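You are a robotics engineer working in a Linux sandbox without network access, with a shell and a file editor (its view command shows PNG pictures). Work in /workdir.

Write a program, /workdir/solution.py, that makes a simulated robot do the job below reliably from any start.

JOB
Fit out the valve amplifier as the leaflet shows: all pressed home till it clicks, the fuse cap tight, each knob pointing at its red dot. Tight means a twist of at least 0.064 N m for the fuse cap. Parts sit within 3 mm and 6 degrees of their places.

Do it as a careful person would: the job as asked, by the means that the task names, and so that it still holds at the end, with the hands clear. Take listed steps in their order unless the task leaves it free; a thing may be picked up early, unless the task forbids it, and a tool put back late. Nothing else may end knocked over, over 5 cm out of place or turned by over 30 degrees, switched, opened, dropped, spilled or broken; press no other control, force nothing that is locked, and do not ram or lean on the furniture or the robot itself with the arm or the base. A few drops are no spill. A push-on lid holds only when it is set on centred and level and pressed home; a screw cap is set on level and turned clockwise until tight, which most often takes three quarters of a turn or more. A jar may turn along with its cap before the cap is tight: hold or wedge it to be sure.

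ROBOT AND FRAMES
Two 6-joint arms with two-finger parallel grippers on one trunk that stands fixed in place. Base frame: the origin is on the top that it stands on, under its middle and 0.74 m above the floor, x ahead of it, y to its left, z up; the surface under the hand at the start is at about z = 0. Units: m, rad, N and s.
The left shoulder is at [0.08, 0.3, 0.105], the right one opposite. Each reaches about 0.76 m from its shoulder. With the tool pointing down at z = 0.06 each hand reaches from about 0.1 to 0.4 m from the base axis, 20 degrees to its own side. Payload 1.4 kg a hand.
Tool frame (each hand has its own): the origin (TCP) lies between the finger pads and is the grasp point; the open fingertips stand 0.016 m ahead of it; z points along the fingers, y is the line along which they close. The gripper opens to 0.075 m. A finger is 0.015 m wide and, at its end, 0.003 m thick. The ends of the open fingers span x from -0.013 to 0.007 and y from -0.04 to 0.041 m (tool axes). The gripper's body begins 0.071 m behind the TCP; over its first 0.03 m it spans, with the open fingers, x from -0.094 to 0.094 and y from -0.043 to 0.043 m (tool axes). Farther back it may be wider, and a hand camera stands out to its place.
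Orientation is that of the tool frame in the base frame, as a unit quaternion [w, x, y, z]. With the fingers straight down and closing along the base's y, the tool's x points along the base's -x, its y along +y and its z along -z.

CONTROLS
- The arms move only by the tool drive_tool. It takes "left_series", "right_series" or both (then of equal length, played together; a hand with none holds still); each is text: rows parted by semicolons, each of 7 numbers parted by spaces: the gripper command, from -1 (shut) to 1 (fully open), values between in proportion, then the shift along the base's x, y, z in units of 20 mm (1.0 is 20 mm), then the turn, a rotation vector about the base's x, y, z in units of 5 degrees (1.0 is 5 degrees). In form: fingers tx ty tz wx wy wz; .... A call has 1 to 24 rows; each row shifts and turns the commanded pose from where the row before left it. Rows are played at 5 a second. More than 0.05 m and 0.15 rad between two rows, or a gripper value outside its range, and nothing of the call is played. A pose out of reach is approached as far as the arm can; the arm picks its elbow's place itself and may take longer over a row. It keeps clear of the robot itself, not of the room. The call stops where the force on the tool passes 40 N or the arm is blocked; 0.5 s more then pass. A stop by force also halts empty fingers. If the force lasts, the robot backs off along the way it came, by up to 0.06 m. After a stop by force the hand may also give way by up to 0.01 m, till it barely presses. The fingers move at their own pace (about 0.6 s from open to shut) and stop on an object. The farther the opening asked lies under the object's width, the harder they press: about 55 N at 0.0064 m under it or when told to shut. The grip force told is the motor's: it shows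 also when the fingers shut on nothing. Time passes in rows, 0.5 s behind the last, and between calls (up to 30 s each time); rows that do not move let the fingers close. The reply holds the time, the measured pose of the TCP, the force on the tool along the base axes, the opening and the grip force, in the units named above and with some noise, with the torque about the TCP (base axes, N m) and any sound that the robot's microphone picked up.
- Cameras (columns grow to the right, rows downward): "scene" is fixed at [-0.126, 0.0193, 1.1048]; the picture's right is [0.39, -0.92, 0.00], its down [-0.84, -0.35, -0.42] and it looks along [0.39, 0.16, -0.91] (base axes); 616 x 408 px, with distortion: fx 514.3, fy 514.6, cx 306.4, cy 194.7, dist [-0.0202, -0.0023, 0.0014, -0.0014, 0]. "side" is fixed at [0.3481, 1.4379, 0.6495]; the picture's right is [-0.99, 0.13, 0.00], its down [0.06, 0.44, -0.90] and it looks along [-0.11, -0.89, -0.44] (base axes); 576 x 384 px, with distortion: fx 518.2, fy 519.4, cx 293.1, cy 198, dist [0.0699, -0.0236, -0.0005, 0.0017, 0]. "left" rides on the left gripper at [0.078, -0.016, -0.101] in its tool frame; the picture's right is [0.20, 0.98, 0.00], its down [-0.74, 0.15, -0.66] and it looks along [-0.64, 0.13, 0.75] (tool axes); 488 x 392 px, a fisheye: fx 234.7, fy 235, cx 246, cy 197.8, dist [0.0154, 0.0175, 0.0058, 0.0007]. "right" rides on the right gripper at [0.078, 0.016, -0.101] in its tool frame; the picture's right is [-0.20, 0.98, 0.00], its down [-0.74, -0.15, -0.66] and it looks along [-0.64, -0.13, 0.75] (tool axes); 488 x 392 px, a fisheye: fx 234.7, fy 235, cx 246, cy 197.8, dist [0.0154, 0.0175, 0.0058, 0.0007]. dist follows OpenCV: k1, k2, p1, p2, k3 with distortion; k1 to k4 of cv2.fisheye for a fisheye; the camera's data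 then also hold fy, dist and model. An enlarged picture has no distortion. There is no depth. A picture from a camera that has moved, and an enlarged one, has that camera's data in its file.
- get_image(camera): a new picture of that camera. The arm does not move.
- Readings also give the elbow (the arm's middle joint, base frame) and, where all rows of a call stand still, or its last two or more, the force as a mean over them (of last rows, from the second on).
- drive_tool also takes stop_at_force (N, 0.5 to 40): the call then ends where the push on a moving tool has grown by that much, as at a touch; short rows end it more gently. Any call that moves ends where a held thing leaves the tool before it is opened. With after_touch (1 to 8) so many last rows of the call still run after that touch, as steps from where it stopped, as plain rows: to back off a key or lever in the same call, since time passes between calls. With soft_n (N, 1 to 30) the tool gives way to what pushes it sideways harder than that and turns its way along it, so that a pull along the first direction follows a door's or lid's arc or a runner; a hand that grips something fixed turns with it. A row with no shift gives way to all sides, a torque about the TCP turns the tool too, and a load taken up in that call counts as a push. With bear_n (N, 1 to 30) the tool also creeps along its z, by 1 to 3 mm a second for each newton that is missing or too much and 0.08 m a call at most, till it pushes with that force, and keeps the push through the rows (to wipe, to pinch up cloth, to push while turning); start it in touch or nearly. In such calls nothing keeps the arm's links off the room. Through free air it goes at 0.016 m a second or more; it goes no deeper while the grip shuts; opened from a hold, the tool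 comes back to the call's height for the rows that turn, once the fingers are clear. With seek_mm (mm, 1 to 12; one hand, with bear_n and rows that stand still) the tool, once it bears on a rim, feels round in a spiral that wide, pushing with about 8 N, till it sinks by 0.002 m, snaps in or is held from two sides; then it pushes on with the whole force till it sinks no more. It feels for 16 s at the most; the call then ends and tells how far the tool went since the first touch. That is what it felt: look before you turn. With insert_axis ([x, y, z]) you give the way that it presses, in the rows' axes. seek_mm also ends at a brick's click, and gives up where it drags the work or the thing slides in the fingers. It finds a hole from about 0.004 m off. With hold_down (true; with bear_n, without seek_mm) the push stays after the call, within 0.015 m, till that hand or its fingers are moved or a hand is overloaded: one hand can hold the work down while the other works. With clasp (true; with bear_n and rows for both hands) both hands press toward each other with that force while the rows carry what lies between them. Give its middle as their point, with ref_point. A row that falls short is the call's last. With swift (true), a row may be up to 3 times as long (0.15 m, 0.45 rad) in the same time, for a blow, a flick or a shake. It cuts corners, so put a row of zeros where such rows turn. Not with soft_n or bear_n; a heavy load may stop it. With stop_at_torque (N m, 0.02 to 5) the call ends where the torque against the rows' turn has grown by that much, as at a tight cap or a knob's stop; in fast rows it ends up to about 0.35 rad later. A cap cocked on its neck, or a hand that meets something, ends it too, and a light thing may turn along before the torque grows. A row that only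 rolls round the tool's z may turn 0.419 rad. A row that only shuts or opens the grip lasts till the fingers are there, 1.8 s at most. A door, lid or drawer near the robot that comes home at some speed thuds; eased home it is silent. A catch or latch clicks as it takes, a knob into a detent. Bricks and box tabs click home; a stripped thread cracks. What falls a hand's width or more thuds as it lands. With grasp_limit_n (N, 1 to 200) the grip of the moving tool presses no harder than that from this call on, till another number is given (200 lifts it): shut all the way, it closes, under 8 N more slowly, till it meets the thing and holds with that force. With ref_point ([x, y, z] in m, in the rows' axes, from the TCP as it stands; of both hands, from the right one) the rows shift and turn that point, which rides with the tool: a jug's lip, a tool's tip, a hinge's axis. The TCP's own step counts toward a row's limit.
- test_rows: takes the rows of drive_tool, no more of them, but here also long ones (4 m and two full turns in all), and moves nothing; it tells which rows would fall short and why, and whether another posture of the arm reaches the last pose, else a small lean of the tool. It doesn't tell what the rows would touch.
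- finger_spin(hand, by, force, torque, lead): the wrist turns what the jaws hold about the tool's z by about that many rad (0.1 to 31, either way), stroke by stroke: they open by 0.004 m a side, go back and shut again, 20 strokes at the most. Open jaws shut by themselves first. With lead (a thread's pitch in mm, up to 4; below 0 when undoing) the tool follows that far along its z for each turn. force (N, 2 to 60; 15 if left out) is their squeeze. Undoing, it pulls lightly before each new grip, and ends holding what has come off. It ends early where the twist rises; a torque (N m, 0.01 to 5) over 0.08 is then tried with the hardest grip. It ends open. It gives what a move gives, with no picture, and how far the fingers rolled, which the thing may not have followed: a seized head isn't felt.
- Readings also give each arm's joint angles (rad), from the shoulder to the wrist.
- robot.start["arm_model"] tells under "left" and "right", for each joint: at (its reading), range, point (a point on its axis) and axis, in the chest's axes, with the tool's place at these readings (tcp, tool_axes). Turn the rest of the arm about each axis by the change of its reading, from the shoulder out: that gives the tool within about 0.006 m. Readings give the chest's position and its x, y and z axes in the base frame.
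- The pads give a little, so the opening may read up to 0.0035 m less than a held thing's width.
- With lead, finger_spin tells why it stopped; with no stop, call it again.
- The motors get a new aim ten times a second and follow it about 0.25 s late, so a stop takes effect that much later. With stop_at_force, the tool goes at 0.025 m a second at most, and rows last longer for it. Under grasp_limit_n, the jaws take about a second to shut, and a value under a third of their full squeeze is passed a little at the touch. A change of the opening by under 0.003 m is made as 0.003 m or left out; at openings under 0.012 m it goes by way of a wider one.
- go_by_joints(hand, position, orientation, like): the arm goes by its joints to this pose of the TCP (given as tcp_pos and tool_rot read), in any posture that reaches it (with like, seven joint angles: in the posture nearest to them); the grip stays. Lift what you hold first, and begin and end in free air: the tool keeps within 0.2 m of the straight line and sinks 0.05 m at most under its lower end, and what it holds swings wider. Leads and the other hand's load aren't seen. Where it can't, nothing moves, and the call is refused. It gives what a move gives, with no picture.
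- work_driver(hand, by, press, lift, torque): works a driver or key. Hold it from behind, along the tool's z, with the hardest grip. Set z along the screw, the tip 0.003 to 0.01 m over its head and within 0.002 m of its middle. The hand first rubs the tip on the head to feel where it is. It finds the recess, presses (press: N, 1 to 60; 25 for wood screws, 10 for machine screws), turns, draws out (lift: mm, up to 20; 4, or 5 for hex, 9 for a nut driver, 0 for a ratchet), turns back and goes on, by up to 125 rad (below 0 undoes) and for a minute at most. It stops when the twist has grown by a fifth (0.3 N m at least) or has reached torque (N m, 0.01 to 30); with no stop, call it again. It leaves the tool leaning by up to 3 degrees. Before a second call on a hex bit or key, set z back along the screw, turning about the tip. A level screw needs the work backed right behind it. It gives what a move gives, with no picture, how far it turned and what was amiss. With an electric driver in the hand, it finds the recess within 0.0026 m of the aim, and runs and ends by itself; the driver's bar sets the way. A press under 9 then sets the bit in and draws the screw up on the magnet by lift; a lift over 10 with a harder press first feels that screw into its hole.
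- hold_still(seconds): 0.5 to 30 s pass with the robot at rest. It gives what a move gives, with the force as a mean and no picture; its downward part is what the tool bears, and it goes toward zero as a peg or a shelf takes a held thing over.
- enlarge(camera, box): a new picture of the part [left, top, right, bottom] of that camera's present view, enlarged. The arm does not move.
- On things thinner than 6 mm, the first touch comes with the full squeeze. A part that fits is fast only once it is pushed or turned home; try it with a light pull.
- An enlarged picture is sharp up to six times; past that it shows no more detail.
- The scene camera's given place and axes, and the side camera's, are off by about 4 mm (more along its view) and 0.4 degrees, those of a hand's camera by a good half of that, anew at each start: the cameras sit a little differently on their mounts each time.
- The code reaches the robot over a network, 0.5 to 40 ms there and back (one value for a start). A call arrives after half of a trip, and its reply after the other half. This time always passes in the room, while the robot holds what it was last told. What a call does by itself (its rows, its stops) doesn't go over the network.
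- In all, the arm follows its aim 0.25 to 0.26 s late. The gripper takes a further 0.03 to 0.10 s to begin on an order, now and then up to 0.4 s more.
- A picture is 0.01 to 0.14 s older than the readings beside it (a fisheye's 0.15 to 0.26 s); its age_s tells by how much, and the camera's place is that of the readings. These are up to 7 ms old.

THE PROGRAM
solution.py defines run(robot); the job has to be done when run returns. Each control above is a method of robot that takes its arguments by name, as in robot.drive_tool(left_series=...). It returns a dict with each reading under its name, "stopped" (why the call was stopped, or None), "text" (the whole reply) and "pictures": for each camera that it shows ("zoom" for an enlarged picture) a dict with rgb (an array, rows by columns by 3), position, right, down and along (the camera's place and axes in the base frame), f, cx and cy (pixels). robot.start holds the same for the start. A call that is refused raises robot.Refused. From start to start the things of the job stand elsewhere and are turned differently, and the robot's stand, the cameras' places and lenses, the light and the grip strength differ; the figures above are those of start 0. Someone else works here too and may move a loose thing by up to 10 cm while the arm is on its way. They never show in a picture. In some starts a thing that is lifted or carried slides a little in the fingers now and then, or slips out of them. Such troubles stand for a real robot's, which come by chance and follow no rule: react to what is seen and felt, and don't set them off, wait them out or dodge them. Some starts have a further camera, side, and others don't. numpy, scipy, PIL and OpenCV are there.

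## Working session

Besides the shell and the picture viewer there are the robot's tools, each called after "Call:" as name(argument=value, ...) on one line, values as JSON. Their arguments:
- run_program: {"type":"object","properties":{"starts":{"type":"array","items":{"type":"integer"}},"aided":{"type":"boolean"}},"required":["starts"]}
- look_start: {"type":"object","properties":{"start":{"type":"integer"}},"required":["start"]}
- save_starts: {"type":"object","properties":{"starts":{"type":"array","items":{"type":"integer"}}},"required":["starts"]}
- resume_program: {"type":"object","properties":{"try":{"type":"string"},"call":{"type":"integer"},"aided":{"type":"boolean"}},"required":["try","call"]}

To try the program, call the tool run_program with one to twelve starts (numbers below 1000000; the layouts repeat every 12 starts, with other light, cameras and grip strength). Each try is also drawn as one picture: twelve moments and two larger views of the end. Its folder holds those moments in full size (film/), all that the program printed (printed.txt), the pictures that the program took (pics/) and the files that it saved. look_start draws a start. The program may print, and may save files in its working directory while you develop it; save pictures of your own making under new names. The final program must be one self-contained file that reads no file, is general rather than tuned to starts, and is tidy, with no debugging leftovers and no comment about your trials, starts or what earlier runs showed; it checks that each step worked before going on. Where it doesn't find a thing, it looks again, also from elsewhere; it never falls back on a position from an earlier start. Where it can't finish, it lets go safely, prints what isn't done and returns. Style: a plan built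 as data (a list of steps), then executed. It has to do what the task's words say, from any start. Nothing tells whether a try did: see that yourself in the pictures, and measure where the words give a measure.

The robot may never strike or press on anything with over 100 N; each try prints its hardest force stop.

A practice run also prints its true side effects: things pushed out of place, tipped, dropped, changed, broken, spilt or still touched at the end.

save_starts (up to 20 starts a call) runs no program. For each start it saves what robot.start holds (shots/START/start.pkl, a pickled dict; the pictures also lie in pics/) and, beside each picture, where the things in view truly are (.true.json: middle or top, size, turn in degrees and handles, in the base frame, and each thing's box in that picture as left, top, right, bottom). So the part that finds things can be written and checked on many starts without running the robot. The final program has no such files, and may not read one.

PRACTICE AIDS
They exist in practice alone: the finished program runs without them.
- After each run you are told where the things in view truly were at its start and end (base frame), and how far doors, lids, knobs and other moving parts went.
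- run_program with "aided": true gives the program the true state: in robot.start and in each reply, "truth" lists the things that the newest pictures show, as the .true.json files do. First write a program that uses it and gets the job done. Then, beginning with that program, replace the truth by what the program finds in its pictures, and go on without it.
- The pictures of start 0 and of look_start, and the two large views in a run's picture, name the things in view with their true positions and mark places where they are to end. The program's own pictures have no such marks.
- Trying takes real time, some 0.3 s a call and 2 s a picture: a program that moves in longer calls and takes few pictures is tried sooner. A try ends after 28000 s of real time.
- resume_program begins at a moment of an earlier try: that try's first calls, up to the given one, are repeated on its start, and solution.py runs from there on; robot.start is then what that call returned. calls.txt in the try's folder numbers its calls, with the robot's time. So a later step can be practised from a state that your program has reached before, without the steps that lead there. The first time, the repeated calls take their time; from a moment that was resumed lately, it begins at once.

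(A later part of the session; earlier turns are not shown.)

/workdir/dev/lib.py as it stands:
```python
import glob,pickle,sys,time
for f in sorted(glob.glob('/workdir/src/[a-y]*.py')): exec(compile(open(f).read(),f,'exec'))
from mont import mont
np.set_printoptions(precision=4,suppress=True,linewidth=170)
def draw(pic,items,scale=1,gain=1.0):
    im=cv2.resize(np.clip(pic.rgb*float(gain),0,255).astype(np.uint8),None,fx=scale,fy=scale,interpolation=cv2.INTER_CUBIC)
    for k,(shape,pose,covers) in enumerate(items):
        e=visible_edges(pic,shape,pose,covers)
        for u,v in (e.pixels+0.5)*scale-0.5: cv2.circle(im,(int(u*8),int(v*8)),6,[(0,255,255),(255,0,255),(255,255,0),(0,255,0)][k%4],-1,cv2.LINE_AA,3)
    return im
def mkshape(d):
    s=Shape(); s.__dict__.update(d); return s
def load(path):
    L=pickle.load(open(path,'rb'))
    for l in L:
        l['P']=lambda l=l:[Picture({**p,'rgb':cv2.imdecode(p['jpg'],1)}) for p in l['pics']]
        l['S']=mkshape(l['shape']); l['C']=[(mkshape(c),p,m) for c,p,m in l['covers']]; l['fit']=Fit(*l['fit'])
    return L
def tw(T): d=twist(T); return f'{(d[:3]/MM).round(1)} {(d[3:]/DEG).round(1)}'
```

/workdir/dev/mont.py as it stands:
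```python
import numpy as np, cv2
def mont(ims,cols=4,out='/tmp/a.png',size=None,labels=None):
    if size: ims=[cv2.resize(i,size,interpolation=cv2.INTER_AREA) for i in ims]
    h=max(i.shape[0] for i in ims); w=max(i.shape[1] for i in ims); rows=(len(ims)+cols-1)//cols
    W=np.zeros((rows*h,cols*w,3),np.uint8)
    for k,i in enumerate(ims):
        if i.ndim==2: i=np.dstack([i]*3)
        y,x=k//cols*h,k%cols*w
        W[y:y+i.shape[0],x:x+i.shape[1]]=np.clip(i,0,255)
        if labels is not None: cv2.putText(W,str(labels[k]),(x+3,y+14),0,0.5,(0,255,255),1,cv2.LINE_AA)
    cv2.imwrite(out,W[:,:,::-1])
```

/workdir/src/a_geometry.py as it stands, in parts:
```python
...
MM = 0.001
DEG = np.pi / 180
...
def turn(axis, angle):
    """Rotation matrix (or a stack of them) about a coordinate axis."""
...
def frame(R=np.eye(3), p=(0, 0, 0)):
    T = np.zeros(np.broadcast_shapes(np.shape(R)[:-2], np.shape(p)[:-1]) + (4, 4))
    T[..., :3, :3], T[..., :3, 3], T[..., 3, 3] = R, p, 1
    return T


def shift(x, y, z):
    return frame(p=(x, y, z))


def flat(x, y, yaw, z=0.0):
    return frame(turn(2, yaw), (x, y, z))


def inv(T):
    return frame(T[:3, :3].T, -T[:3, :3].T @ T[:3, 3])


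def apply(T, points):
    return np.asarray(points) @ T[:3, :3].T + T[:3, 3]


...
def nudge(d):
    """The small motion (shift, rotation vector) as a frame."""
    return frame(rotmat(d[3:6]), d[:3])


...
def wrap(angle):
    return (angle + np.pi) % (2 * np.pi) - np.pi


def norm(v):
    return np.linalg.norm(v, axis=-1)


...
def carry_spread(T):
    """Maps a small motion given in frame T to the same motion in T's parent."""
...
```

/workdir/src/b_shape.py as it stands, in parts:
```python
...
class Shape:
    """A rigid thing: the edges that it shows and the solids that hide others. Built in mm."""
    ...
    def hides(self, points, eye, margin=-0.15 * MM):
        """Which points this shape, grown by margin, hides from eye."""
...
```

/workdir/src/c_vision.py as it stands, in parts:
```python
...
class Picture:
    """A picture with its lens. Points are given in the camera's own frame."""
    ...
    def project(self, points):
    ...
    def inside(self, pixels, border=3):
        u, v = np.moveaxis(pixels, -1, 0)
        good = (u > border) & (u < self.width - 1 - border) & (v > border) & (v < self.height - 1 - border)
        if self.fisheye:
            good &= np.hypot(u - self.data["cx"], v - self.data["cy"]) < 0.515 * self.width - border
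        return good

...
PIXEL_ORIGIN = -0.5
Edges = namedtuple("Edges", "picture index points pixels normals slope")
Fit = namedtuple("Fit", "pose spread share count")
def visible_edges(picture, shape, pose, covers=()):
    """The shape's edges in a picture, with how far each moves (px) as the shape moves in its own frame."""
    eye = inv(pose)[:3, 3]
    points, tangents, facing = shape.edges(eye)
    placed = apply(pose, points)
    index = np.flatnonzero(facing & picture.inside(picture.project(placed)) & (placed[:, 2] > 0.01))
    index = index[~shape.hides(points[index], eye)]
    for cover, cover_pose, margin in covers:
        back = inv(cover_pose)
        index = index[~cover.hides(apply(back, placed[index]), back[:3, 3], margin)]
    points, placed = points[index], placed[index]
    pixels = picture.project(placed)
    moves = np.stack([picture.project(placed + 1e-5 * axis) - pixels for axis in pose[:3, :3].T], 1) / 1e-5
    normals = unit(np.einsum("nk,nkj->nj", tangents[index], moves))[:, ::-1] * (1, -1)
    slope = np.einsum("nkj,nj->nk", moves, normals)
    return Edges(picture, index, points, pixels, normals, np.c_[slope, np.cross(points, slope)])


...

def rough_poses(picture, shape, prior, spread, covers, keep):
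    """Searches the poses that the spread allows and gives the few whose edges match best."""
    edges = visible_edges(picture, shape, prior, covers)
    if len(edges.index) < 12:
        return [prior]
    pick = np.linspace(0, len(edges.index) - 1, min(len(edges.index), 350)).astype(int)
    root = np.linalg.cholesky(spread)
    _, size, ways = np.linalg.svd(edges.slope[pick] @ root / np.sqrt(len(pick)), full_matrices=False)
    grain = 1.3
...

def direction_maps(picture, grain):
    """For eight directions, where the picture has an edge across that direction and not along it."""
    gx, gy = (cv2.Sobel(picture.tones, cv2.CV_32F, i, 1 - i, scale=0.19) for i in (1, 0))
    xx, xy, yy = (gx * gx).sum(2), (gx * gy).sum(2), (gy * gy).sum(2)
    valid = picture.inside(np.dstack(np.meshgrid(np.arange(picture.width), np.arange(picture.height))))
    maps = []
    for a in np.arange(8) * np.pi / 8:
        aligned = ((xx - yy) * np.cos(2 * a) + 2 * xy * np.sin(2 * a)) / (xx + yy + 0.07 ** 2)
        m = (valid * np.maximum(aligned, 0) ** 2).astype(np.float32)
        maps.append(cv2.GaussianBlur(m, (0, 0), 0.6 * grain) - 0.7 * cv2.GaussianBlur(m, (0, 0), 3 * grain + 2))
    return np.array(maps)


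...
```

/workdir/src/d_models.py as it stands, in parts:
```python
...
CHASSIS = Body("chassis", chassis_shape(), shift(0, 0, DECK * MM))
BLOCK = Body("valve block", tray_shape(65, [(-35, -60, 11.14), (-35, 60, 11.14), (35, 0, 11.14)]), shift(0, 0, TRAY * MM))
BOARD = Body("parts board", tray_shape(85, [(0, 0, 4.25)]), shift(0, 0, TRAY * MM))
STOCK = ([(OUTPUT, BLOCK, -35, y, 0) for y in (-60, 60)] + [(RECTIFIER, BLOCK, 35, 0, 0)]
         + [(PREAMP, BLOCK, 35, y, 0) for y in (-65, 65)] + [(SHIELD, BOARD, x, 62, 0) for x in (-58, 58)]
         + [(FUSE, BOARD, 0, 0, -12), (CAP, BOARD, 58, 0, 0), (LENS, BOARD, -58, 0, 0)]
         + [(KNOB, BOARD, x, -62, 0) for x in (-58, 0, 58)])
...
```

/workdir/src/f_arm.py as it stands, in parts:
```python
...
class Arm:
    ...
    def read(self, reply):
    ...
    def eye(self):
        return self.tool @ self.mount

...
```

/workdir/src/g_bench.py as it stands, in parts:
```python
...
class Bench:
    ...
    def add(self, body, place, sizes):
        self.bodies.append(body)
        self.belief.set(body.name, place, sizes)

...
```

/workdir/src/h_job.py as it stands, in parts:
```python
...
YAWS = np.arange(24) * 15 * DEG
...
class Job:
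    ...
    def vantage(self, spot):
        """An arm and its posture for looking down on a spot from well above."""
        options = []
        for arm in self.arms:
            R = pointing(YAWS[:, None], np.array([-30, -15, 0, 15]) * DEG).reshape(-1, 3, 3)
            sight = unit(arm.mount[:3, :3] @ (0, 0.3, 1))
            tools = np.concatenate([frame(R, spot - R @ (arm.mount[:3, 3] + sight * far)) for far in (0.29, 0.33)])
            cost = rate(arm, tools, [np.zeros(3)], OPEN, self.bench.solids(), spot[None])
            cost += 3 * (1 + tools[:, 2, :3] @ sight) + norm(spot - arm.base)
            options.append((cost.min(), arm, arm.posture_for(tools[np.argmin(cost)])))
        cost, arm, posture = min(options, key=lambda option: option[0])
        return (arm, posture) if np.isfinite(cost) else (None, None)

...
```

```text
truly, at the end (base frame, m): valve amplifier chassis middle [0.245, 0.277, 0.057], turned -80.0 degrees; ceramic fuse middle [0.243, -0.035, 0.024], turned -93.0 degrees; output valve middle [0.118, 0.65, 0.015], turned 56.0 degrees; output valve middle [0.305, 0.585, 0.052], turned -90.0 degrees; rectifier valve middle [0.245, 0.515, 0.056], turned -90.0 degrees; preamp valve middle [0.18, 0.515, 0.042], turned -90.0 degrees; valve shield middle [0.308, 0.02, 0.052], turned -93.0 degrees; preamp valve middle [0.31, 0.515, 0.042], turned -90.0 degrees; valve shield middle [0.302, -0.096, 0.052], turned -93.0 degrees; pointer knob middle [0.184, 0.026, 0.029], turned -93.0 degrees; pointer knob middle [0.181, -0.032, 0.029], turned -93.0 degrees; pointer knob middle [0.179, -0.09, 0.029], turned -93.0 degrees; fuse cap middle [0.24, -0.093, 0.033], turned -93.0 degrees; pilot lens middle [0.246, 0.023, 0.029], turned -93.0 degrees;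 amplifier leaflet middle [0.533, 0.176, 0.133], turned -103.0 degrees; amplifier parts board middle [0.243, -0.035, 0.01], turned -93.0 degrees
 -0.54  1.52]
spot 1 [0.15 0.46 0.02] left [ 1.09 -0.2   2.08  1.28  0.51 -1.52]
     fit#4 sight call 40 share 0.64 n 1493 step [-2.1  5.6  3.2] [ 1.8 -0.4 -0.3] 0.4s
   chassis True
     fit#5 sight call 40 share 0.46 n 228 step [1.2 2.3 0. ] [ 0.  -0.  -0.4] 0.1s
   parts board True
     fit#6 sight call 40 share 0.41 n 1134 step [ 0.1 -2.1  0.5] [0.1 0.1 0.6] 0.3s
   valve block True
spot 2 [0.34 0.64 0.02] left [ 0.88  0.51  1.25  1.31 -0.51  1.68]
     fit#7 sight call 46 share 0.57 n 600 step [-1.7 -1.   0.1] [-0.4  0.5 -0.3] 0.2s
   valve block True
spot 3 [ 0.24 -0.04  0.02] right [ 0.95  0.35  1.48  1.36 -0.53  1.46]
     fit#8 sight call 53 share 0.68 n 723 step [3.1 0.4 1.9] [-2.   0.8 -1.1] 0.3s
   chassis True
     fit#9 sight call 53 share 0.00 n 0 step [0. 0. 0.] [0. 0. 0.] 0.0s
   valve block False
spot 4 [0.24 0.28 0.06] left [-0.   -0.26  1.98  1.26  0.52 -1.87]
     fit#10 sight call 59 share 0.62 n 1191 step [3.2 0.3 4.2] [-0.3 -1.2  1. ] 0.3s
   parts board True

start 43: the program ran to its end; ended at 63 s after 55 calls; force stops 0; side effects: none; picture: runs/020_start43/film.png
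truly, at the start (base frame, m): valve amplifier chassis middle [0.24, 0.085, 0.057], turned 79.0 degrees; ceramic fuse middle [0.283, -0.254, 0.024], turned -87.0 degrees; output valve middle [0.161, 0.449, 0.015], turned 72.0 degrees; output valve middle [0.305, 0.385, 0.052], turned -90.0 degrees; rectifier valve middle [0.245, 0.315, 0.056], turned -90.0 degrees; preamp valve middle [0.18, 0.315, 0.042], turned -90.0 degrees; valve shield middle [0.342, -0.193, 0.052], turned -87.0 degrees; preamp valve middle [0.31, 0.315, 0.042], turned -90.0 degrees; valve shield middle [0.347, -0.309, 0.052], turned -87.0 degrees; pointer knob middle [0.218, -0.2, 0.029], turned -87.0 degrees; pointer knob middle [0.221, -0.258, 0.029], turned -87.0 degrees; pointer knob middle [0.224, -0.315, 0.029], turned -87.0 degrees; fuse cap middle [0.286, -0.312, 0.033], turned -87.0 degrees; pilot lens middle [0.28, -0.197, 0.029], turned -87.0 degrees; amplifier parts board middle [0.283, -0.254, 0.01], turned -87.0 degrees; valve block middle [0.245, 0.35, 0.01], turned -90.0 degrees
truly, at the end (base frame, m): valve amplifier chassis middle [0.24, 0.085, 0.057], turned 79.0 degrees; ceramic fuse middle [0.283, -0.254, 0.024], turned -87.0 degrees; output valve middle [0.161, 0.449, 0.015], turned 72.0 degrees; output valve middle [0.305, 0.385, 0.052], turned -90.0 degrees; rectifier valve middle [0.245, 0.315, 0.056], turned -90.0 degrees; preamp valve middle [0.18, 0.315, 0.042], turned -90.0 degrees; valve shield middle [0.342, -0.193, 0.052], turned -87.0 degrees; preamp valve middle [0.31, 0.315, 0.042], turned -90.0 degrees; valve shield middle [0.347, -0.309, 0.052], turned -87.0 degrees; pointer knob middle [0.218, -0.2, 0.029], turned -87.0 degrees; pointer knob middle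 [0.221, -0.258, 0.029], turned -87.0 degrees; pointer knob middle [0.224, -0.315, 0.029], turned -87.0 degrees; fuse cap middle [0.286, -0.312, 0.033], turned -87.0 degrees; pilot lens middle [0.28, -0.197, 0.029], turned -87.0 degrees; valve block middle [0.245, 0.35, 0.01], turned -90.0 degrees; amplifier leaflet middle [0.53, -0.107, 0.133], turned -97.0 degrees
nd_mount call 21 share 0.67 n 280 step [-0.  -0.   0.1] [-0.1 -0.  -0. ] 0.1s
right mount [-1.9 -2.5  3.7]
['scene', 'right', 'left', 'side']
spot 0 [0.15 0.44 0.02] left [ 1.05 -0.28  2.13  1.28  0.51 -1.57]
     fit#4 sight call 34 share 0.60 n 725 step [-3.5 -3.6  5.9] [-0.4  1.1 -0.4] 0.3s
   chassis True
     fit#5 sight call 34 share 0.46 n 1379 step [-0.5 -0.1  1.1] [-0.1  0.2  0. ] 0.3s
   valve block True
spot 1 [0.15 0.26 0.02] left [-0.23 -0.6   2.32  1.31  0.52 -1.83]
     fit#6 sight call 39 share 0.67 n 1170 step [-0.2  0.1 -0.6] [0.3 0.2 0.2] 0.3s
   chassis True
spot 2 [0.34 0.44 0.02] left [ 0.43  0.07  1.83  1.31 -0.52  1.46]
spot 3 [ 0.28 -0.25  0.02] right [ 0.18 -0.01  1.9   1.3  -0.52  1.48]
     fit#7 sight call 49 share 0.74 n 769 step [ -5.9   6.5 -14.4] [0.9 2.4 0.6] 0.2s
   chassis True
spot 4 [0.24 0.09 0.06] left [-0.87 -0.1   1.85  1.31 -0.49  1.77]
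     fit#8 sight call 55 share 0.50 n 1573 step [ 0.7  2.4 -0.3] [ 0.9 -0.3 -0.1] 0.4s
   valve block True

start 32: the program ran to its end; ended at 62 s after 51 calls; force stops 0; side effects: none; picture: runs/020_start32/film.png
truly, at the start (base frame, m): valve amplifier chassis middle [0.247, 0.021, 0.057], turned -166.0 degrees; ceramic fuse middle [0.324, -0.249, 0.024], turned -88.0 degrees; output valve middle [0.198, 0.381, 0.052], turned -87.0 degrees; output valve middle [0.317, 0.387, 0.052], turned -87.0 degrees; rectifier valve middle [0.261, 0.314, 0.056], turned -87.0 degrees; preamp valve middle [0.196, 0.311, 0.042], turned -87.0 degrees; valve shield middle [0.384, -0.188, 0.052], turned -88.0 degrees; preamp valve middle [0.326, 0.317, 0.042], turned -87.0 degrees; valve shield middle [0.388, -0.304, 0.052], turned -88.0 degrees; pointer knob middle [0.26, -0.193, 0.029], turned -88.0 degrees; pointer knob middle [0.262, -0.251, 0.029], turned -88.0 degrees; pointer knob middle [0.264, -0.309, 0.029], turned -88.0 degrees; fuse cap middle [0.326, -0.306, 0.033], turned -88.0 degrees; pilot lens middle [0.322, -0.191, 0.029], turned -88.0 degrees; amplifier parts board middle [0.324, -0.249, 0.01], turned -88.0 degrees; valve block middle [0.259, 0.349, 0.01], turned -87.0 degrees
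truly, at the end (base frame, m): valve amplifier chassis middle [0.247, 0.021, 0.057], turned -166.0 degrees; ceramic fuse middle [0.324, -0.249, 0.024], turned -88.0 degrees; output valve middle [0.198, 0.381, 0.052], turned -87.0 degrees; output valve middle [0.317, 0.387, 0.052], turned -87.0 degrees; rectifier valve middle [0.261, 0.314, 0.056], turned -87.0 degrees; preamp valve middle [0.196, 0.311, 0.042], turned -87.0 degrees; valve shield middle [0.384, -0.188, 0.052], turned -88.0 degrees; preamp valve middle [0.326, 0.317, 0.042], turned -87.0 degrees; valve shield middle [0.388, -0.304, 0.052], turned -88.0 degrees; pointer knob middle [0.26, -0.193, 0.029], turned -88.0 degrees; pointer knob middle [0.262, -0.251, 0.029], turned -88.0 degrees; pointer knob middle [0.264, -0.309, 0.029], turned -88.0 degrees; fuse cap middle [0.326, -0.306, 0.033], turned -88.0 degrees; pilot lens middle [0.322, -0.191, 0.029], turned -88.0 degrees; amplifier leaflet middle [0.551, -0.039, 0.133], turned -89.0 degrees; valve block middle [0.259, 0.349, 0.01], turned -87.0 degrees
08  1.34  0.5  -1.4 ]
     fit#4 sight call 34 share 0.61 n 378 step [-7.4 -2.3 -4.2] [-0.9 -2.1  2.3] 0.3s
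   chassis True
     fit#5 sight call 34 share 0.00 n 0 step [0. 0. 0.] [0. 0. 0.] 0.0s
   parts board False
     fit#6 sight call 34 share 0.44 n 1471 step [-3.  -0.1 -1.4] [-0.1 -0.1 -0. ] 0.4s
   valve block True
spot 1 [0.17 0.26 0.02] left [-0.31 -0.48  2.27  1.33  0.5  -1.66]
     fit#7 sight call 37 share 0.69 n 1425 step [0.9 0.9 1.5] [0.1 0.1 0.5] 0.3s
   chassis True
spot 2 [0.35 0.44 0.02] left [ 0.41  0.09  1.82  1.3  -0.55  1.39]
spot 3 [ 0.32 -0.25  0.02] right [ 0.17  0.14  1.77  1.29 -0.52  1.47]
     fit#8 sight call 45 share 0.68 n 956 step [-1.2 -1.7 -1.1] [0.  4.6 1.3] 0.4s
   chassis True
spot 4 [0.25 0.02 0.06] left [-1.01  0.1   1.65  1.35 -0.54  1.57]
     fit#9 sight call 51 share 0.62 n 784 step [-1.   2.6  1.6] [0.9 1.  0.2] 0.3s
   chassis True
     fit#10 sight call 51 share 0.53 n 1686 step [ 1.4  0.2 -1.3] [ 0.  -0.2 -0.1] 0.1s
   valve block True

start 33: the program ran to its end; ended at 78 s after 62 calls; force stops 0; side effects: none; picture: runs/020_start33/film.png
truly, at the start (base frame, m): valve amplifier chassis middle [0.291, -0.221, 0.057], turned -74.0 degrees; ceramic fuse middle [0.267, -0.551, 0.024], turned -110.0 degrees; output valve middle [0.125, 0.148, 0.015], turned -43.0 degrees; output valve middle [0.305, 0.085, 0.052], turned -90.0 degrees; rectifier valve middle [0.245, 0.015, 0.056], turned -90.0 degrees; preamp valve middle [0.18, 0.015, 0.042], turned -90.0 degrees; valve shield middle [0.346, -0.518, 0.052], turned -110.0 degrees; preamp valve middle [0.31, 0.015, 0.042], turned -90.0 degrees; valve shield middle [0.306, -0.627, 0.052], turned -110.0 degrees; pointer knob middle [0.229, -0.476, 0.029], turned -110.0 degrees; pointer knob middle [0.209, -0.53, 0.029], turned -110.0 degrees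; pointer knob middle [0.189, -0.585, 0.029], turned -110.0 degrees; fuse cap middle [0.248, -0.606, 0.033], turned -110.0 degrees; pilot lens middle [0.287, -0.497, 0.029], turned -110.0 degrees; blue shorts middle [0.414, 0.347, 0.031], its own corners (two of the hem, then the upper outer ends) [[0.381, 0.294, 0.001], [0.481, 0.255, 0.001], [0.483, 0.431, 0.001], [0.352, 0.374, 0.002]], the middle of its top edge [0.329, 0.432, 0.001], 20% lying open; amplifier leaflet middle [0.566, -0.413, 0.133], turned -95.0 degrees
truly, at the end (base frame, m): valve amplifier chassis middle [0.291, -0.221, 0.057], turned -74.0 degrees; ceramic fuse middle [0.267, -0.551, 0.024], turned -110.0 degrees; output valve middle [0.125, 0.148, 0.015], turned -43.0 degrees; output valve middle [0.305, 0.085, 0.052], turned -90.0 degrees; rectifier valve middle [0.245, 0.015, 0.056], turned -90.0 degrees; preamp valve middle [0.18, 0.015, 0.042], turned -90.0 degrees; valve shield middle [0.346, -0.518, 0.052], turned -110.0 degrees; preamp valve middle [0.31, 0.015, 0.042], turned -90.0 degrees; valve shield middle [0.306, -0.627, 0.052], turned -110.0 degrees; pointer knob middle [0.229, -0.476, 0.029], turned -110.0 degrees; pointer knob middle [0.209, -0.53, 0.029], turned -110.0 degrees; pointer knob middle [0.189, -0.585, 0.029], turned -110.0 degrees; fuse cap middle [0.248, -0.606, 0.033], turned -110.0 degrees; pilot lens middle [0.287, -0.497, 0.029], turned -110.0 degrees; valve block middle [0.245, 0.05, 0.01], turned -90.0 degrees; amplifier leaflet middle [0.566, -0.413, 0.133], turned -95.0 degrees
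]
['scene', 'right', 'left', 'side']
spot 0 [0.15 0.14 0.02] left [-0.96 -0.25  2.12  1.16  0.53 -1.77]
spot 1 [ 0.15 -0.04  0.02] right [ 1.27 -0.07  1.97  1.36  0.49 -1.32]
     fit#4 sight call 43 share 0.70 n 1137 step [-2.  11.5  4.8] [-0.8 -1.3  3.6] 0.5s
   chassis True
     fit#5 sight call 43 share 0.00 n 0 step [0. 0. 0.] [0. 0. 0.] 0.0s
   parts board False
     fit#6 sight call 43 share 0.52 n 722 step [-0.8  1.6  0. ] [0.  0.  0.8] 0.3s
   valve block True
spot 2 [0.34 0.14 0.02] left [-0.49  0.32  1.54  1.3   0.53 -1.54]
     fit#7 sight call 51 share 0.50 n 1435 step [17.7 -2.7  4. ] [ 2.1 -4.1  0.7] 0.4s
   valve block True
spot 3 [ 0.27 -0.55  0.02] right [-0.87  0.35  1.49  1.36 -0.5   1.42]
     fit#8 sight call 58 share 0.64 n 932 step [-5.3 -5.9 -2.4] [-0.8 -0.2  0.3] 0.2s
   chassis True
spot 4 [ 0.29 -0.22  0.06] right [ 0.32  0.03  1.73  1.37 -0.51  1.57]
     fit#9 sight call 62 share 0.51 n 1502 step [-0.3 -1.7  1.8] [ 0.   0.2 -0. ] 0.3s
   valve block True

start 34: the program ran to its end; ended at 70 s after 59 calls; force stops 0; side effects: none; picture: runs/020_start34/film.png
truly, at the start (base frame, m): valve amplifier chassis middle [0.286, 0.32, 0.057], turned 85.0 degrees; output valve middle [0.11, 0.678, 0.015], turned 9.0 degrees; output valve middle [0.311, 0.634, 0.052], turned -89.0 degrees; rectifier valve middle [0.252, 0.563, 0.056], turned -89.0 degrees; preamp valve middle [0.187, 0.562, 0.042], turned -89.0 degrees; valve shield middle [0.373, 0.058, 0.052], turned -88.0 degrees; preamp valve middle [0.317, 0.564, 0.042], turned -89.0 degrees; valve shield middle [0.378, -0.058, 0.052], turned -88.0 degrees; pointer knob middle [0.249, 0.053, 0.029], turned -88.0 degrees; pointer knob middle [0.251, -0.005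, 0.029], turned -88.0 degrees; pointer knob middle [0.254, -0.063, 0.029], turned -88.0 degrees; fuse cap middle [0.316, -0.061, 0.033], turned -88.0 degrees; pilot lens middle [0.311, 0.055, 0.029], turned -88.0 degrees; red band t-shirt middle [0.377, -0.223, 0.037], its own corners (two of the hem, then the upper outer ends) [[0.436, -0.197, 0.001], [0.386, -0.244, 0.001], [0.272, -0.211, 0.006], [0.351, -0.182, 0.001]], the middle of its top edge [0.365, -0.209, 0.076], 16% lying open; amplifier leaflet middle [0.548, 0.144, 0.133], turned -84.0 degrees; amplifier parts board middle [0.313, -0.003, 0.01], turned -88.0 degrees
truly, at the end (base frame, m): valve amplifier chassis middle [0.286, 0.32, 0.057], turned 85.0 degrees; ceramic fuse middle [0.313, -0.003, 0.024], turned -88.0 degrees; output valve middle [0.11, 0.678, 0.015], turned 9.0 degrees; output valve middle [0.311, 0.634, 0.052], turned -89.0 degrees; rectifier valve middle [0.252, 0.563, 0.056], turned -89.0 degrees; preamp valve middle [0.187, 0.562, 0.042], turned -89.0 degrees; valve shield middle [0.373, 0.058, 0.052], turned -88.0 degrees; preamp valve middle [0.317, 0.564, 0.042], turned -89.0 degrees; valve shield middle [0.378, -0.058, 0.052], turned -88.0 degrees; pointer knob middle [0.249, 0.053, 0.029], turned -88.0 degrees; pointer knob middle [0.251, -0.005, 0.029], turned -88.0 degrees; pointer knob middle [0.254, -0.063, 0.029], turned -88.0 degrees; fuse cap middle [0.316, -0.061, 0.033], turned -88.0 degrees; pilot lens middle [0.311, 0.055, 0.029], turned -88.0 degrees; amplifier leaflet middle [0.548, 0.144, 0.133], turned -84.0 degrees; amplifier parts board middle [0.313, -0.003, 0.01], turned -88.0 degrees
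scene', 'right', 'left', 'side']
spot 0 [0.16 0.69 0.02] left [ 1.29  0.37  1.44  1.34 -0.54  1.55]
spot 1 [0.16 0.51 0.02] left [ 1.15 -0.01  1.89  1.32  0.51 -1.46]
     fit#4 sight call 40 share 0.58 n 1585 step [-4.6  3.7 -3.6] [ 0.4  0.7 -0.9] 0.4s
   chassis True
     fit#5 sight call 40 share 0.56 n 92 step [-3.8 -4.8 -0. ] [-0.   0.   0.4] 0.1s
   parts board True
     fit#6 sight call 40 share 0.37 n 1239 step [-0.6  1.1  1.2] [-0.1  0.2 -0.4] 0.3s
   valve block True
spot 2 [0.34 0.69 0.02] left [ 0.93  0.7   0.96  1.41 -0.54  1.75]
     fit#7 sight call 46 share 0.56 n 500 step [-4.9  0.2  0.4] [-0.5  1.5  0. ] 0.2s
   valve block True
spot 3 [ 0.31 -0.    0.02] right [ 0.9   0.36  1.48  1.37  0.51 -1.44]
spot 4 [0.29 0.32 0.06] left [ 0.14 -0.06  1.8   1.34  0.5  -1.7 ]
     fit#8 sight call 59 share 0.56 n 896 step [-1.6 -0.7 -0.6] [-0.3  0.3 -0. ] 0.3s
   chassis True
     fit#9 sight call 59 share 0.56 n 1095 step [1.4 1.5 1.7] [-0.1 -0.3 -0.2] 0.1s
   parts board True

start 35: the program ran to its end; ended at 67 s after 59 calls; force stops 0; side effects: none; picture: runs/020_start35/film.png
truly, at the start (base frame, m): valve amplifier chassis middle [0.248, 0.069, 0.057], turned 3.0 degrees; ceramic fuse middle [0.25, -0.173, 0.024], turned -61.0 degrees; output valve middle [0.123, 0.43, 0.015], turned -49.0 degrees; output valve middle [0.305, 0.385, 0.052], turned -90.0 degrees; rectifier valve middle [0.245, 0.315, 0.056], turned -90.0 degrees; preamp valve middle [0.18, 0.315, 0.042], turned -90.0 degrees; valve shield middle [0.277, -0.092, 0.052], turned -61.0 degrees; preamp valve middle [0.31, 0.315, 0.042], turned -90.0 degrees; valve shield middle [0.333, -0.194, 0.052], turned -61.0 degrees; pointer knob middle [0.168, -0.152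, 0.029], turned -61.0 degrees; pointer knob middle [0.196, -0.203, 0.029], turned -61.0 degrees; pointer knob middle [0.224, -0.254, 0.029], turned -61.0 degrees; fuse cap middle [0.278, -0.224, 0.033], turned -61.0 degrees; pilot lens middle [0.222, -0.122, 0.029], turned -61.0 degrees; valve block middle [0.245, 0.35, 0.01], turned -90.0 degrees; red band t-shirt middle [0.377, -0.473, 0.037], its own corners (two of the hem, then the upper outer ends) [[0.436, -0.447, 0.001], [0.386, -0.494, 0.001], [0.272, -0.461, 0.006], [0.351, -0.432, 0.001]], the middle of its top edge [0.365, -0.459, 0.076], 16% lying open
truly, at the end (base frame, m): valve amplifier chassis middle [0.248, 0.069, 0.057], turned 3.0 degrees; ceramic fuse middle [0.25, -0.173, 0.024], turned -61.0 degrees; output valve middle [0.123, 0.43, 0.015], turned -49.0 degrees; output valve middle [0.305, 0.385, 0.052], turned -90.0 degrees; rectifier valve middle [0.245, 0.315, 0.056], turned -90.0 degrees; preamp valve middle [0.18, 0.315, 0.042], turned -90.0 degrees; valve shield middle [0.277, -0.092, 0.052], turned -61.0 degrees; preamp valve middle [0.31, 0.315, 0.042], turned -90.0 degrees; valve shield middle [0.333, -0.194, 0.052], turned -61.0 degrees; pointer knob middle [0.168, -0.152, 0.029], turned -61.0 degrees; pointer knob middle [0.196, -0.203, 0.029], turned -61.0 degrees; pointer knob middle [0.224, -0.254, 0.029], turned -61.0 degrees; fuse cap middle [0.278, -0.224, 0.033], turned -61.0 degrees; pilot lens middle [0.222, -0.122, 0.029], turned -61.0 degrees; valve block middle [0.245, 0.35, 0.01], turned -90.0 degrees; amplifier leaflet middle [0.562, -0.068, 0.133], turned -86.0 degrees
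4  0.6  1.2]
['scene', 'right', 'left', 'side']
spot 0 [0.15 0.44 0.02] left [ 1.04 -0.25  2.11  1.27  0.51 -1.58]
     fit#4 sight call 34 share 0.62 n 727 step [0.3 1.5 0.2] [ 0.2 -2.2 -0.8] 0.3s
   chassis True
     fit#5 sight call 34 share 0.50 n 1318 step [ 0.5 -0.2 -0.2] [-0.1  0.  -0.1] 0.3s
   valve block True
spot 1 [0.15 0.26 0.02] left [-0.31 -0.56  2.3   1.36  0.55 -1.61]
     fit#6 sight call 39 share 0.64 n 1559 step [ 2.8  0.6 -0.4] [-0.   0.   0.4] 0.4s
   chassis True
spot 2 [0.34 0.44 0.02] left [ 0.45  0.03  1.87  1.28 -0.51  1.49]
spot 3 [ 0.25 -0.17  0.02] right [ 0.58  0.    1.9   1.36 -0.52  1.33]
     fit#7 sight call 52 share 0.70 n 1551 step [-7.6 -1.4 -3.4] [-0.1  1.6  2.2] 0.5s
   chassis True
     fit#8 sight call 52 share 0.00 n 0 step [0. 0. 0.] [0. 0. 0.] 0.0s
   valve block False
spot 4 [0.25 0.07 0.06] left [-0.89 -0.08  1.83  1.29 -0.48  1.77]
     fit#9 sight call 59 share 0.52 n 1609 step [ 2.9  2.  -1.1] [ 0.8 -0.3 -0.2] 0.3s
   valve block True
```

```bash
cd /workdir/dev && cat >> lib.py <<'E'
def data(path):
    D=pickle.load(open(path,'rb'))
    for d in D: d['P']=lambda d=d:Picture({**d['pic'],'rgb':cv2.imdecode(d['pic']['jpg'],1)})
    return D
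E
cat > m2.py <<'E'
from lib import *
ims=[];lab=[]
for s in (24,25,43):
    for d in data(f'/workdir/runs/020_start{s}/data.pkl'):
        if d['tag'] in('scene','side','hand 0','hand 3'): ims.append(d['P']().rgb); lab.append(d['tag'])
mont(ims,cols=4,size=(480,350),labels=lab)
E
python m2.py
```

```text
(no output)
```

View /tmp/a.png

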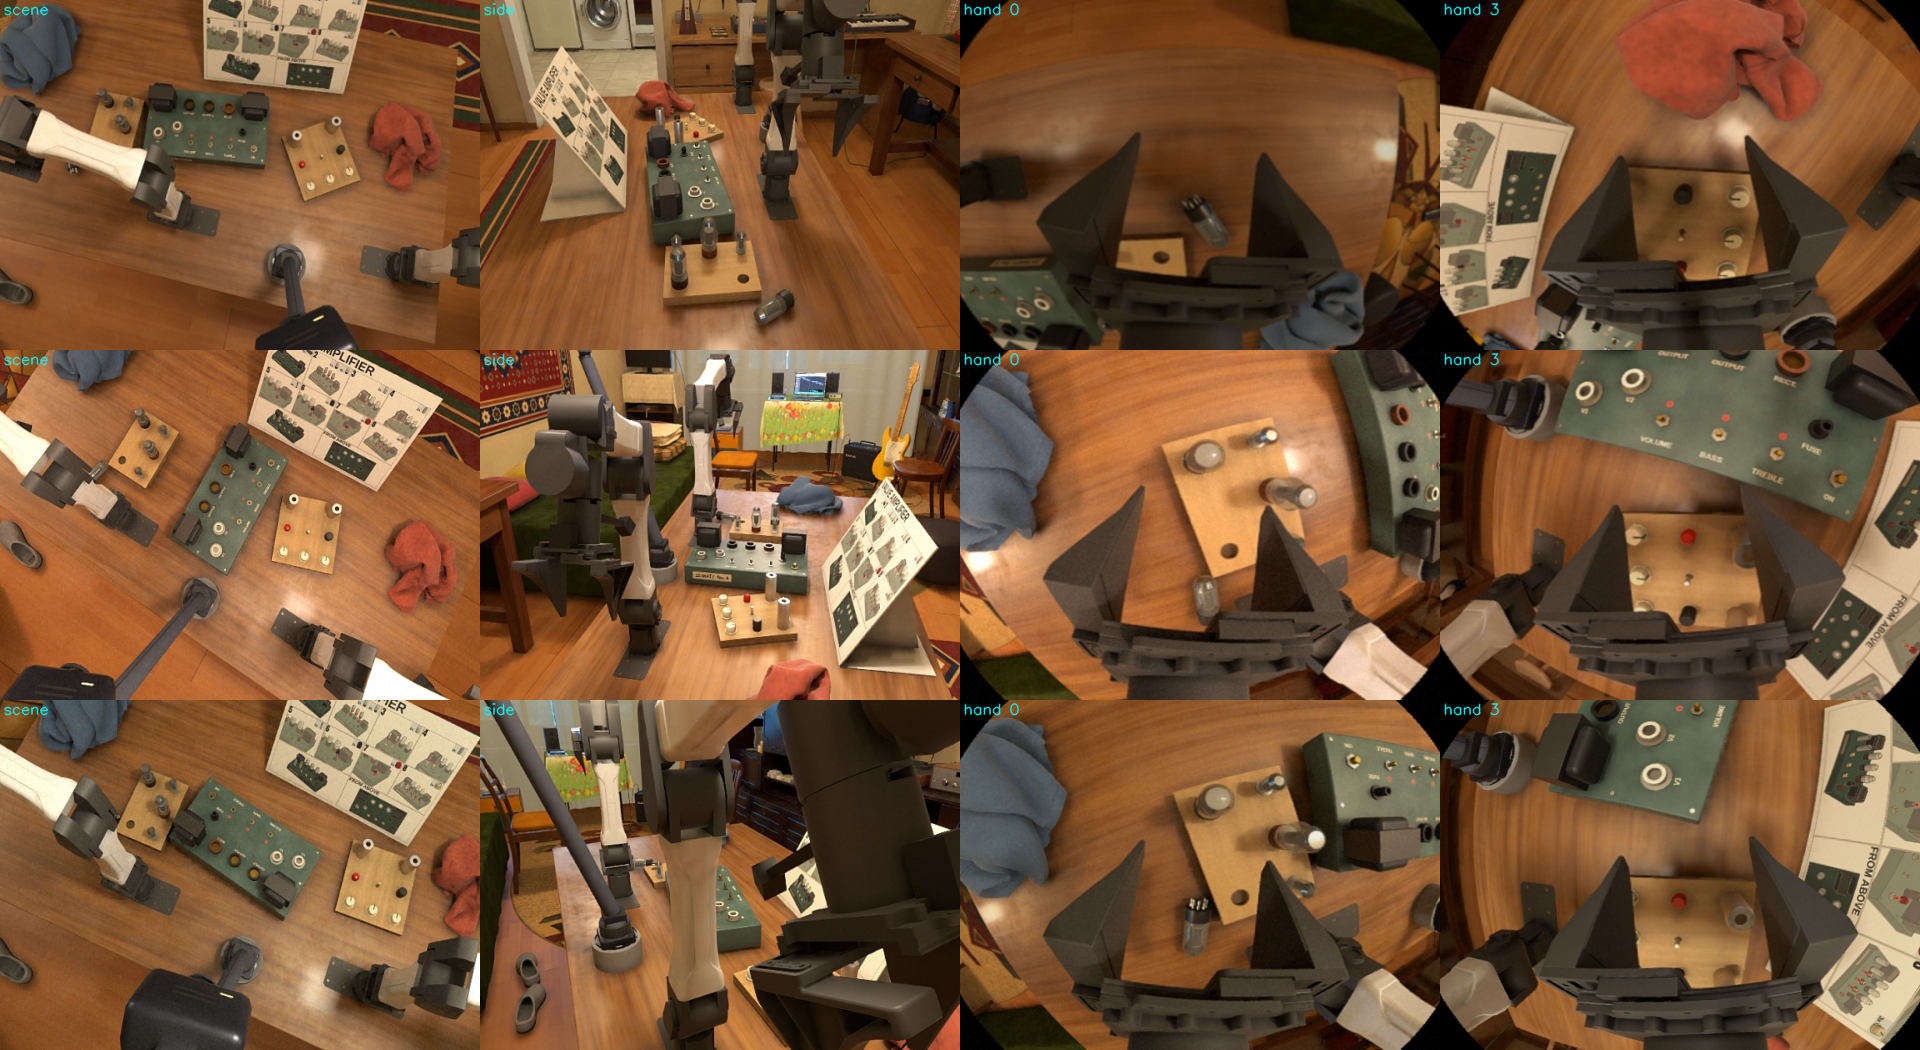

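```bash
cd /workdir && python - <<'E'
p='src/h_job.py'; s=open(p).read()
s=s.replace("(0, 0.3, 1))","(0, -0.25, 1))")
open(p,'w').write(s)
p='src/c_vision.py'; s=open(p).read()
a=s.index('def rough_poses'); b=s.index('def direction_maps')
s=s[:a]+'''def match(maps, edges, pose, steps, most=350):
    """How well the edges of a shape at pose meet the picture's, after each small step of the shape."""
    way = np.round(np.arctan2(edges.normals[:, 1], edges.normals[:, 0]) / np.pi * 8).astype(int) % 8
    pick = np.sort(np.unique((edges.pixels / 1.5).astype(int) @ (8, 1 << 16) + way, return_index=True)[1])
    pick = pick[np.linspace(0, len(pick) - 1, min(len(pick), most)).astype(int)]
    points, pixels, picture = edges.points[pick], edges.pixels[pick], edges.picture
    moved = points + 1e-4 * np.concatenate([np.eye(3)[:, None] + 0 * points, np.cross(np.eye(3)[:, None], points)])
    moves = ((picture.project(apply(pose, moved)) - pixels) / 1e-4).astype(np.float32)
    steps, pixels = steps.astype(np.float32), pixels.astype(np.float32)
    u = pixels[:, 0] + steps @ moves[..., 0]
    v = (pixels[:, 1] + steps @ moves[..., 1]).clip(0, picture.height - 1) + np.float32(way[pick] * picture.height)
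    return cv2.remap(maps, u, v, cv2.INTER_NEAREST).mean(1)


def rough_poses(picture, shape, prior, spread, covers, keep):
    """Searches the poses that the spread allows and gives the few whose edges match best."""
    edges = visible_edges(picture, shape, prior, covers)
    if len(edges.index) < 12:
        return [prior]
    root = np.linalg.cholesky(spread)
    _, size, ways = np.linalg.svd(edges.slope @ root / np.sqrt(len(edges.index)), full_matrices=False)
    grain = 1.3
    while np.prod(2 * np.floor(2.6 * size / grain) + 1) > 24000:
        grain *= 1.1
    if size[0] < 0.8:
        return [prior]
    grid = np.array(list(itertools.product(*[np.arange(-n, n + 1) * grain / max(s, 1e-9)
                                             for s, n in zip(size, np.floor(2.6 * size / grain))])))
    grid = grid[norm(grid) < 3.2]
    steps = grid @ ways @ root.T
    score = match(direction_maps(picture, grain), edges, prior, steps) * (1 - 0.015 * (grid ** 2).sum(1))
    found = []
    for _ in range(keep):
        best = np.argmax(score)
        found.append(prior @ nudge(steps[best]))
        score[norm((grid - grid[best]) * size) < 2.2 * grain] = -1
    return found


'''+s[b:]
s=s.replace("    return np.array(maps)\n","    return np.concatenate(maps)\n")
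s+='''
def scan(picture, eye, shape, rest, area, yaws, grain):
    """Tries a resting shape all over an area (two corners) of the table. Gives rows of (score, x, y, yaw)."""
    maps, back, own = direction_maps(picture, grain), inv(eye), carry_spread(inv(rest))
    radius = norm(apply(rest, shape.creases[:, 0])[:, :2]).max()
    tile, found = 0.14 * (eye[2, 3] - rest[2, 3]), []
    for x, y in itertools.product(*[np.arange(low, high, tile) + tile / 2 for low, high in zip(*area)]):
        middle = apply(back, (x, y, rest[2, 3]))
        if middle[2] < 0.05 or not picture.inside(picture.project(middle), -radius * picture.data["f"] / middle[2] / 2):
            continue
        pace = grain * norm(middle) / picture.data["f"]
        across = np.linspace(-tile / 2, tile / 2, int(tile / pace) + 2)
        count = int(2 * np.pi / len(yaws) * radius / pace) + 1 if len(yaws) > 1 else 1
        turns = ((np.arange(count) + 0.5) / count - 0.5) * 2 * np.pi / len(yaws)
        grid = np.stack(np.meshgrid(across, across, turns), -1).reshape(-1, 3)
        for yaw in yaws:
            pose = back @ flat(x, y, yaw) @ rest
            edges = visible_edges(picture, shape, pose)
            if len(edges.index) > 20:
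                steps = np.c_[grid[:, :2] @ turn(2, yaw)[:2, :2], np.zeros((len(grid), 3)), grid[:, 2]] @ own.T
                score = match(maps, edges, pose, steps, 140) * np.sqrt(edges.share)
                found.append((score.max(), *(grid[np.argmax(score)] + (x, y, yaw))))
    return found

'''
s=s.replace('''"picture index points pixels normals slope")''','''"picture index points pixels normals slope share")''')
s=s.replace('''    index = np.flatnonzero(facing & picture.inside(picture.project(placed)) & (placed[:, 2] > 0.01))
    index = index[~shape.hides(points[index], eye)]
''','''    shown = np.flatnonzero(facing)
    shown = shown[~shape.hides(points[shown], eye)]
    index = shown[picture.inside(picture.project(placed[shown])) & (placed[shown, 2] > 0.01)]
''')
s=s.replace("np.c_[slope, np.cross(points, slope)])","np.c_[slope, np.cross(points, slope)], len(index) / len(shown))")
open(p,'w').write(s)
E
cd dev; cat > s1.py <<'E'
from lib import *
def dressed(body,skip=()):
    s=Shape().add(body.shape,frame())
    for k,(kd,b,*p) in enumerate(STOCK):
        if b is body and k not in skip: s.add(kd.shape,shift(*np.array(p)*MM))
    return s
if __name__=='__main__':
  for st in map(int,sys.argv[2:]):
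    D=data(f'/workdir/runs/020_start{st}/data.pkl'); d=D[0]; P=d['P']()
    for body in (CHASSIS,BLOCK,BOARD):
        t=time.time(); F=np.array(scan(P,P.pose,dressed(body),body.rest,[(0.08,-0.75),(0.48,0.75)],YAWS,float(sys.argv[1])))
        F=F[np.argsort(-F[:,0])]; tr=d['places'][body.name]
        good=(norm(F[:,1:3]-tr[:2])<0.02)&(abs(wrap(F[:,3]-tr[2]))<6*DEG); near=norm(F[:,1:3]-tr[:2])<0.025
        k=np.argmax(good)
        print(st,body.name,f'rank {k} score {F[k,0]:.3f} err',((F[k,1:3]-tr[:2])/MM).round(0),f'{wrap(F[k,3]-tr[2])/DEG:.1f} best turned {F[near&~good,0].max():.3f} best else {F[~near,0].max():.3f} {time.time()-t:.0f}s',flush=True)
E
python s1.py 2 24 25 26 27 & python s1.py 2 28 29 30 43; wait
```

```text
28 chassis rank 0 score 0.206 err [ -1. -13.] 0.0 best turned 0.101 best else 0.129 63s
28 valve block rank 0 score 0.215 err [ -1. -11.] 0.0 best turned 0.104 best else 0.118 29s
28 parts board rank 518 score 0.077 err [ 4. -9.] -4.7 best turned 0.088 best else 0.128 24s
29 chassis rank 0 score 0.302 err [ 2. -8.] 0.0 best turned 0.126 best else 0.136 7s
29 valve block rank 0 score 0.141 err [ 2. -7.] 1.2 best turned 0.093 best else 0.132 5s
29 parts board rank 0 score 0.311 err [ 4. -9.] -0.7 best turned 0.205 best else 0.148 4s
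30 chassis rank 0 score 0.252 err [-7. -3.] -0.6 best turned 0.086 best else 0.135 9s
30 valve block rank 2 score 0.124 err [-6. -2.] 0.0 best turned 0.073 best else 0.143 6s
30 parts board rank 0 score 0.339 err [-9. -3.] 0.9 best turned 0.213 best else 0.129 6s
43 chassis rank 0 score 0.338 err [-4.  1.] -0.5 best turned 0.093 best else 0.146 11s
43 valve block rank 0 score 0.216 err [-2.  2.] 0.0 best turned 0.148 best else 0.135 6s
43 parts board rank 0 score 0.359 err [-0.  3.] -0.2 best turned 0.218 best else 0.165 6sTraceback (most recent call last):
  File "/workdir/dev/s1.py", line 15, in <module>
    print(st,body.name,f'rank {k} score {F[k,0]:.3f} err',((F[k,1:3]-tr[:2])/MM).round(0),f'{wrap(F[k,3]-tr[2])/DEG:.1f} best turned {F[near&~good,0].max():.3f} best else {F[~near,0].max():.3f} {time.time()-t:.0f}s',flush=True)
                                                                                                                                      ~~~~~~~~~~~~~~~~~~~^^
    return umr_maximum(a, axis, None, out, keepdims, initial, where)
ValueError: zero-size array to reduction operation maximum which has no identity
```

```bash
cd /workdir/dev && sed -i '1i import os; os.environ["OMP_NUM_THREADS"]=os.environ["OPENBLAS_NUM_THREADS"]="1"' lib.py && echo "cv2.setNumThreads(1)" >> lib.py && cat > m2.py <<'E'
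from lib import *
ims=[];lab=[]
for s in (24,25,26,27,28,29,30,43,32,33,34,35):
    ims.append(data(f'/workdir/runs/020_start{s}/data.pkl')[0]['P']().rgb); lab.append(s)
mont(ims,cols=4,size=(462,306),labels=lab)
E
python m2.py
```

```text
(no output)
```

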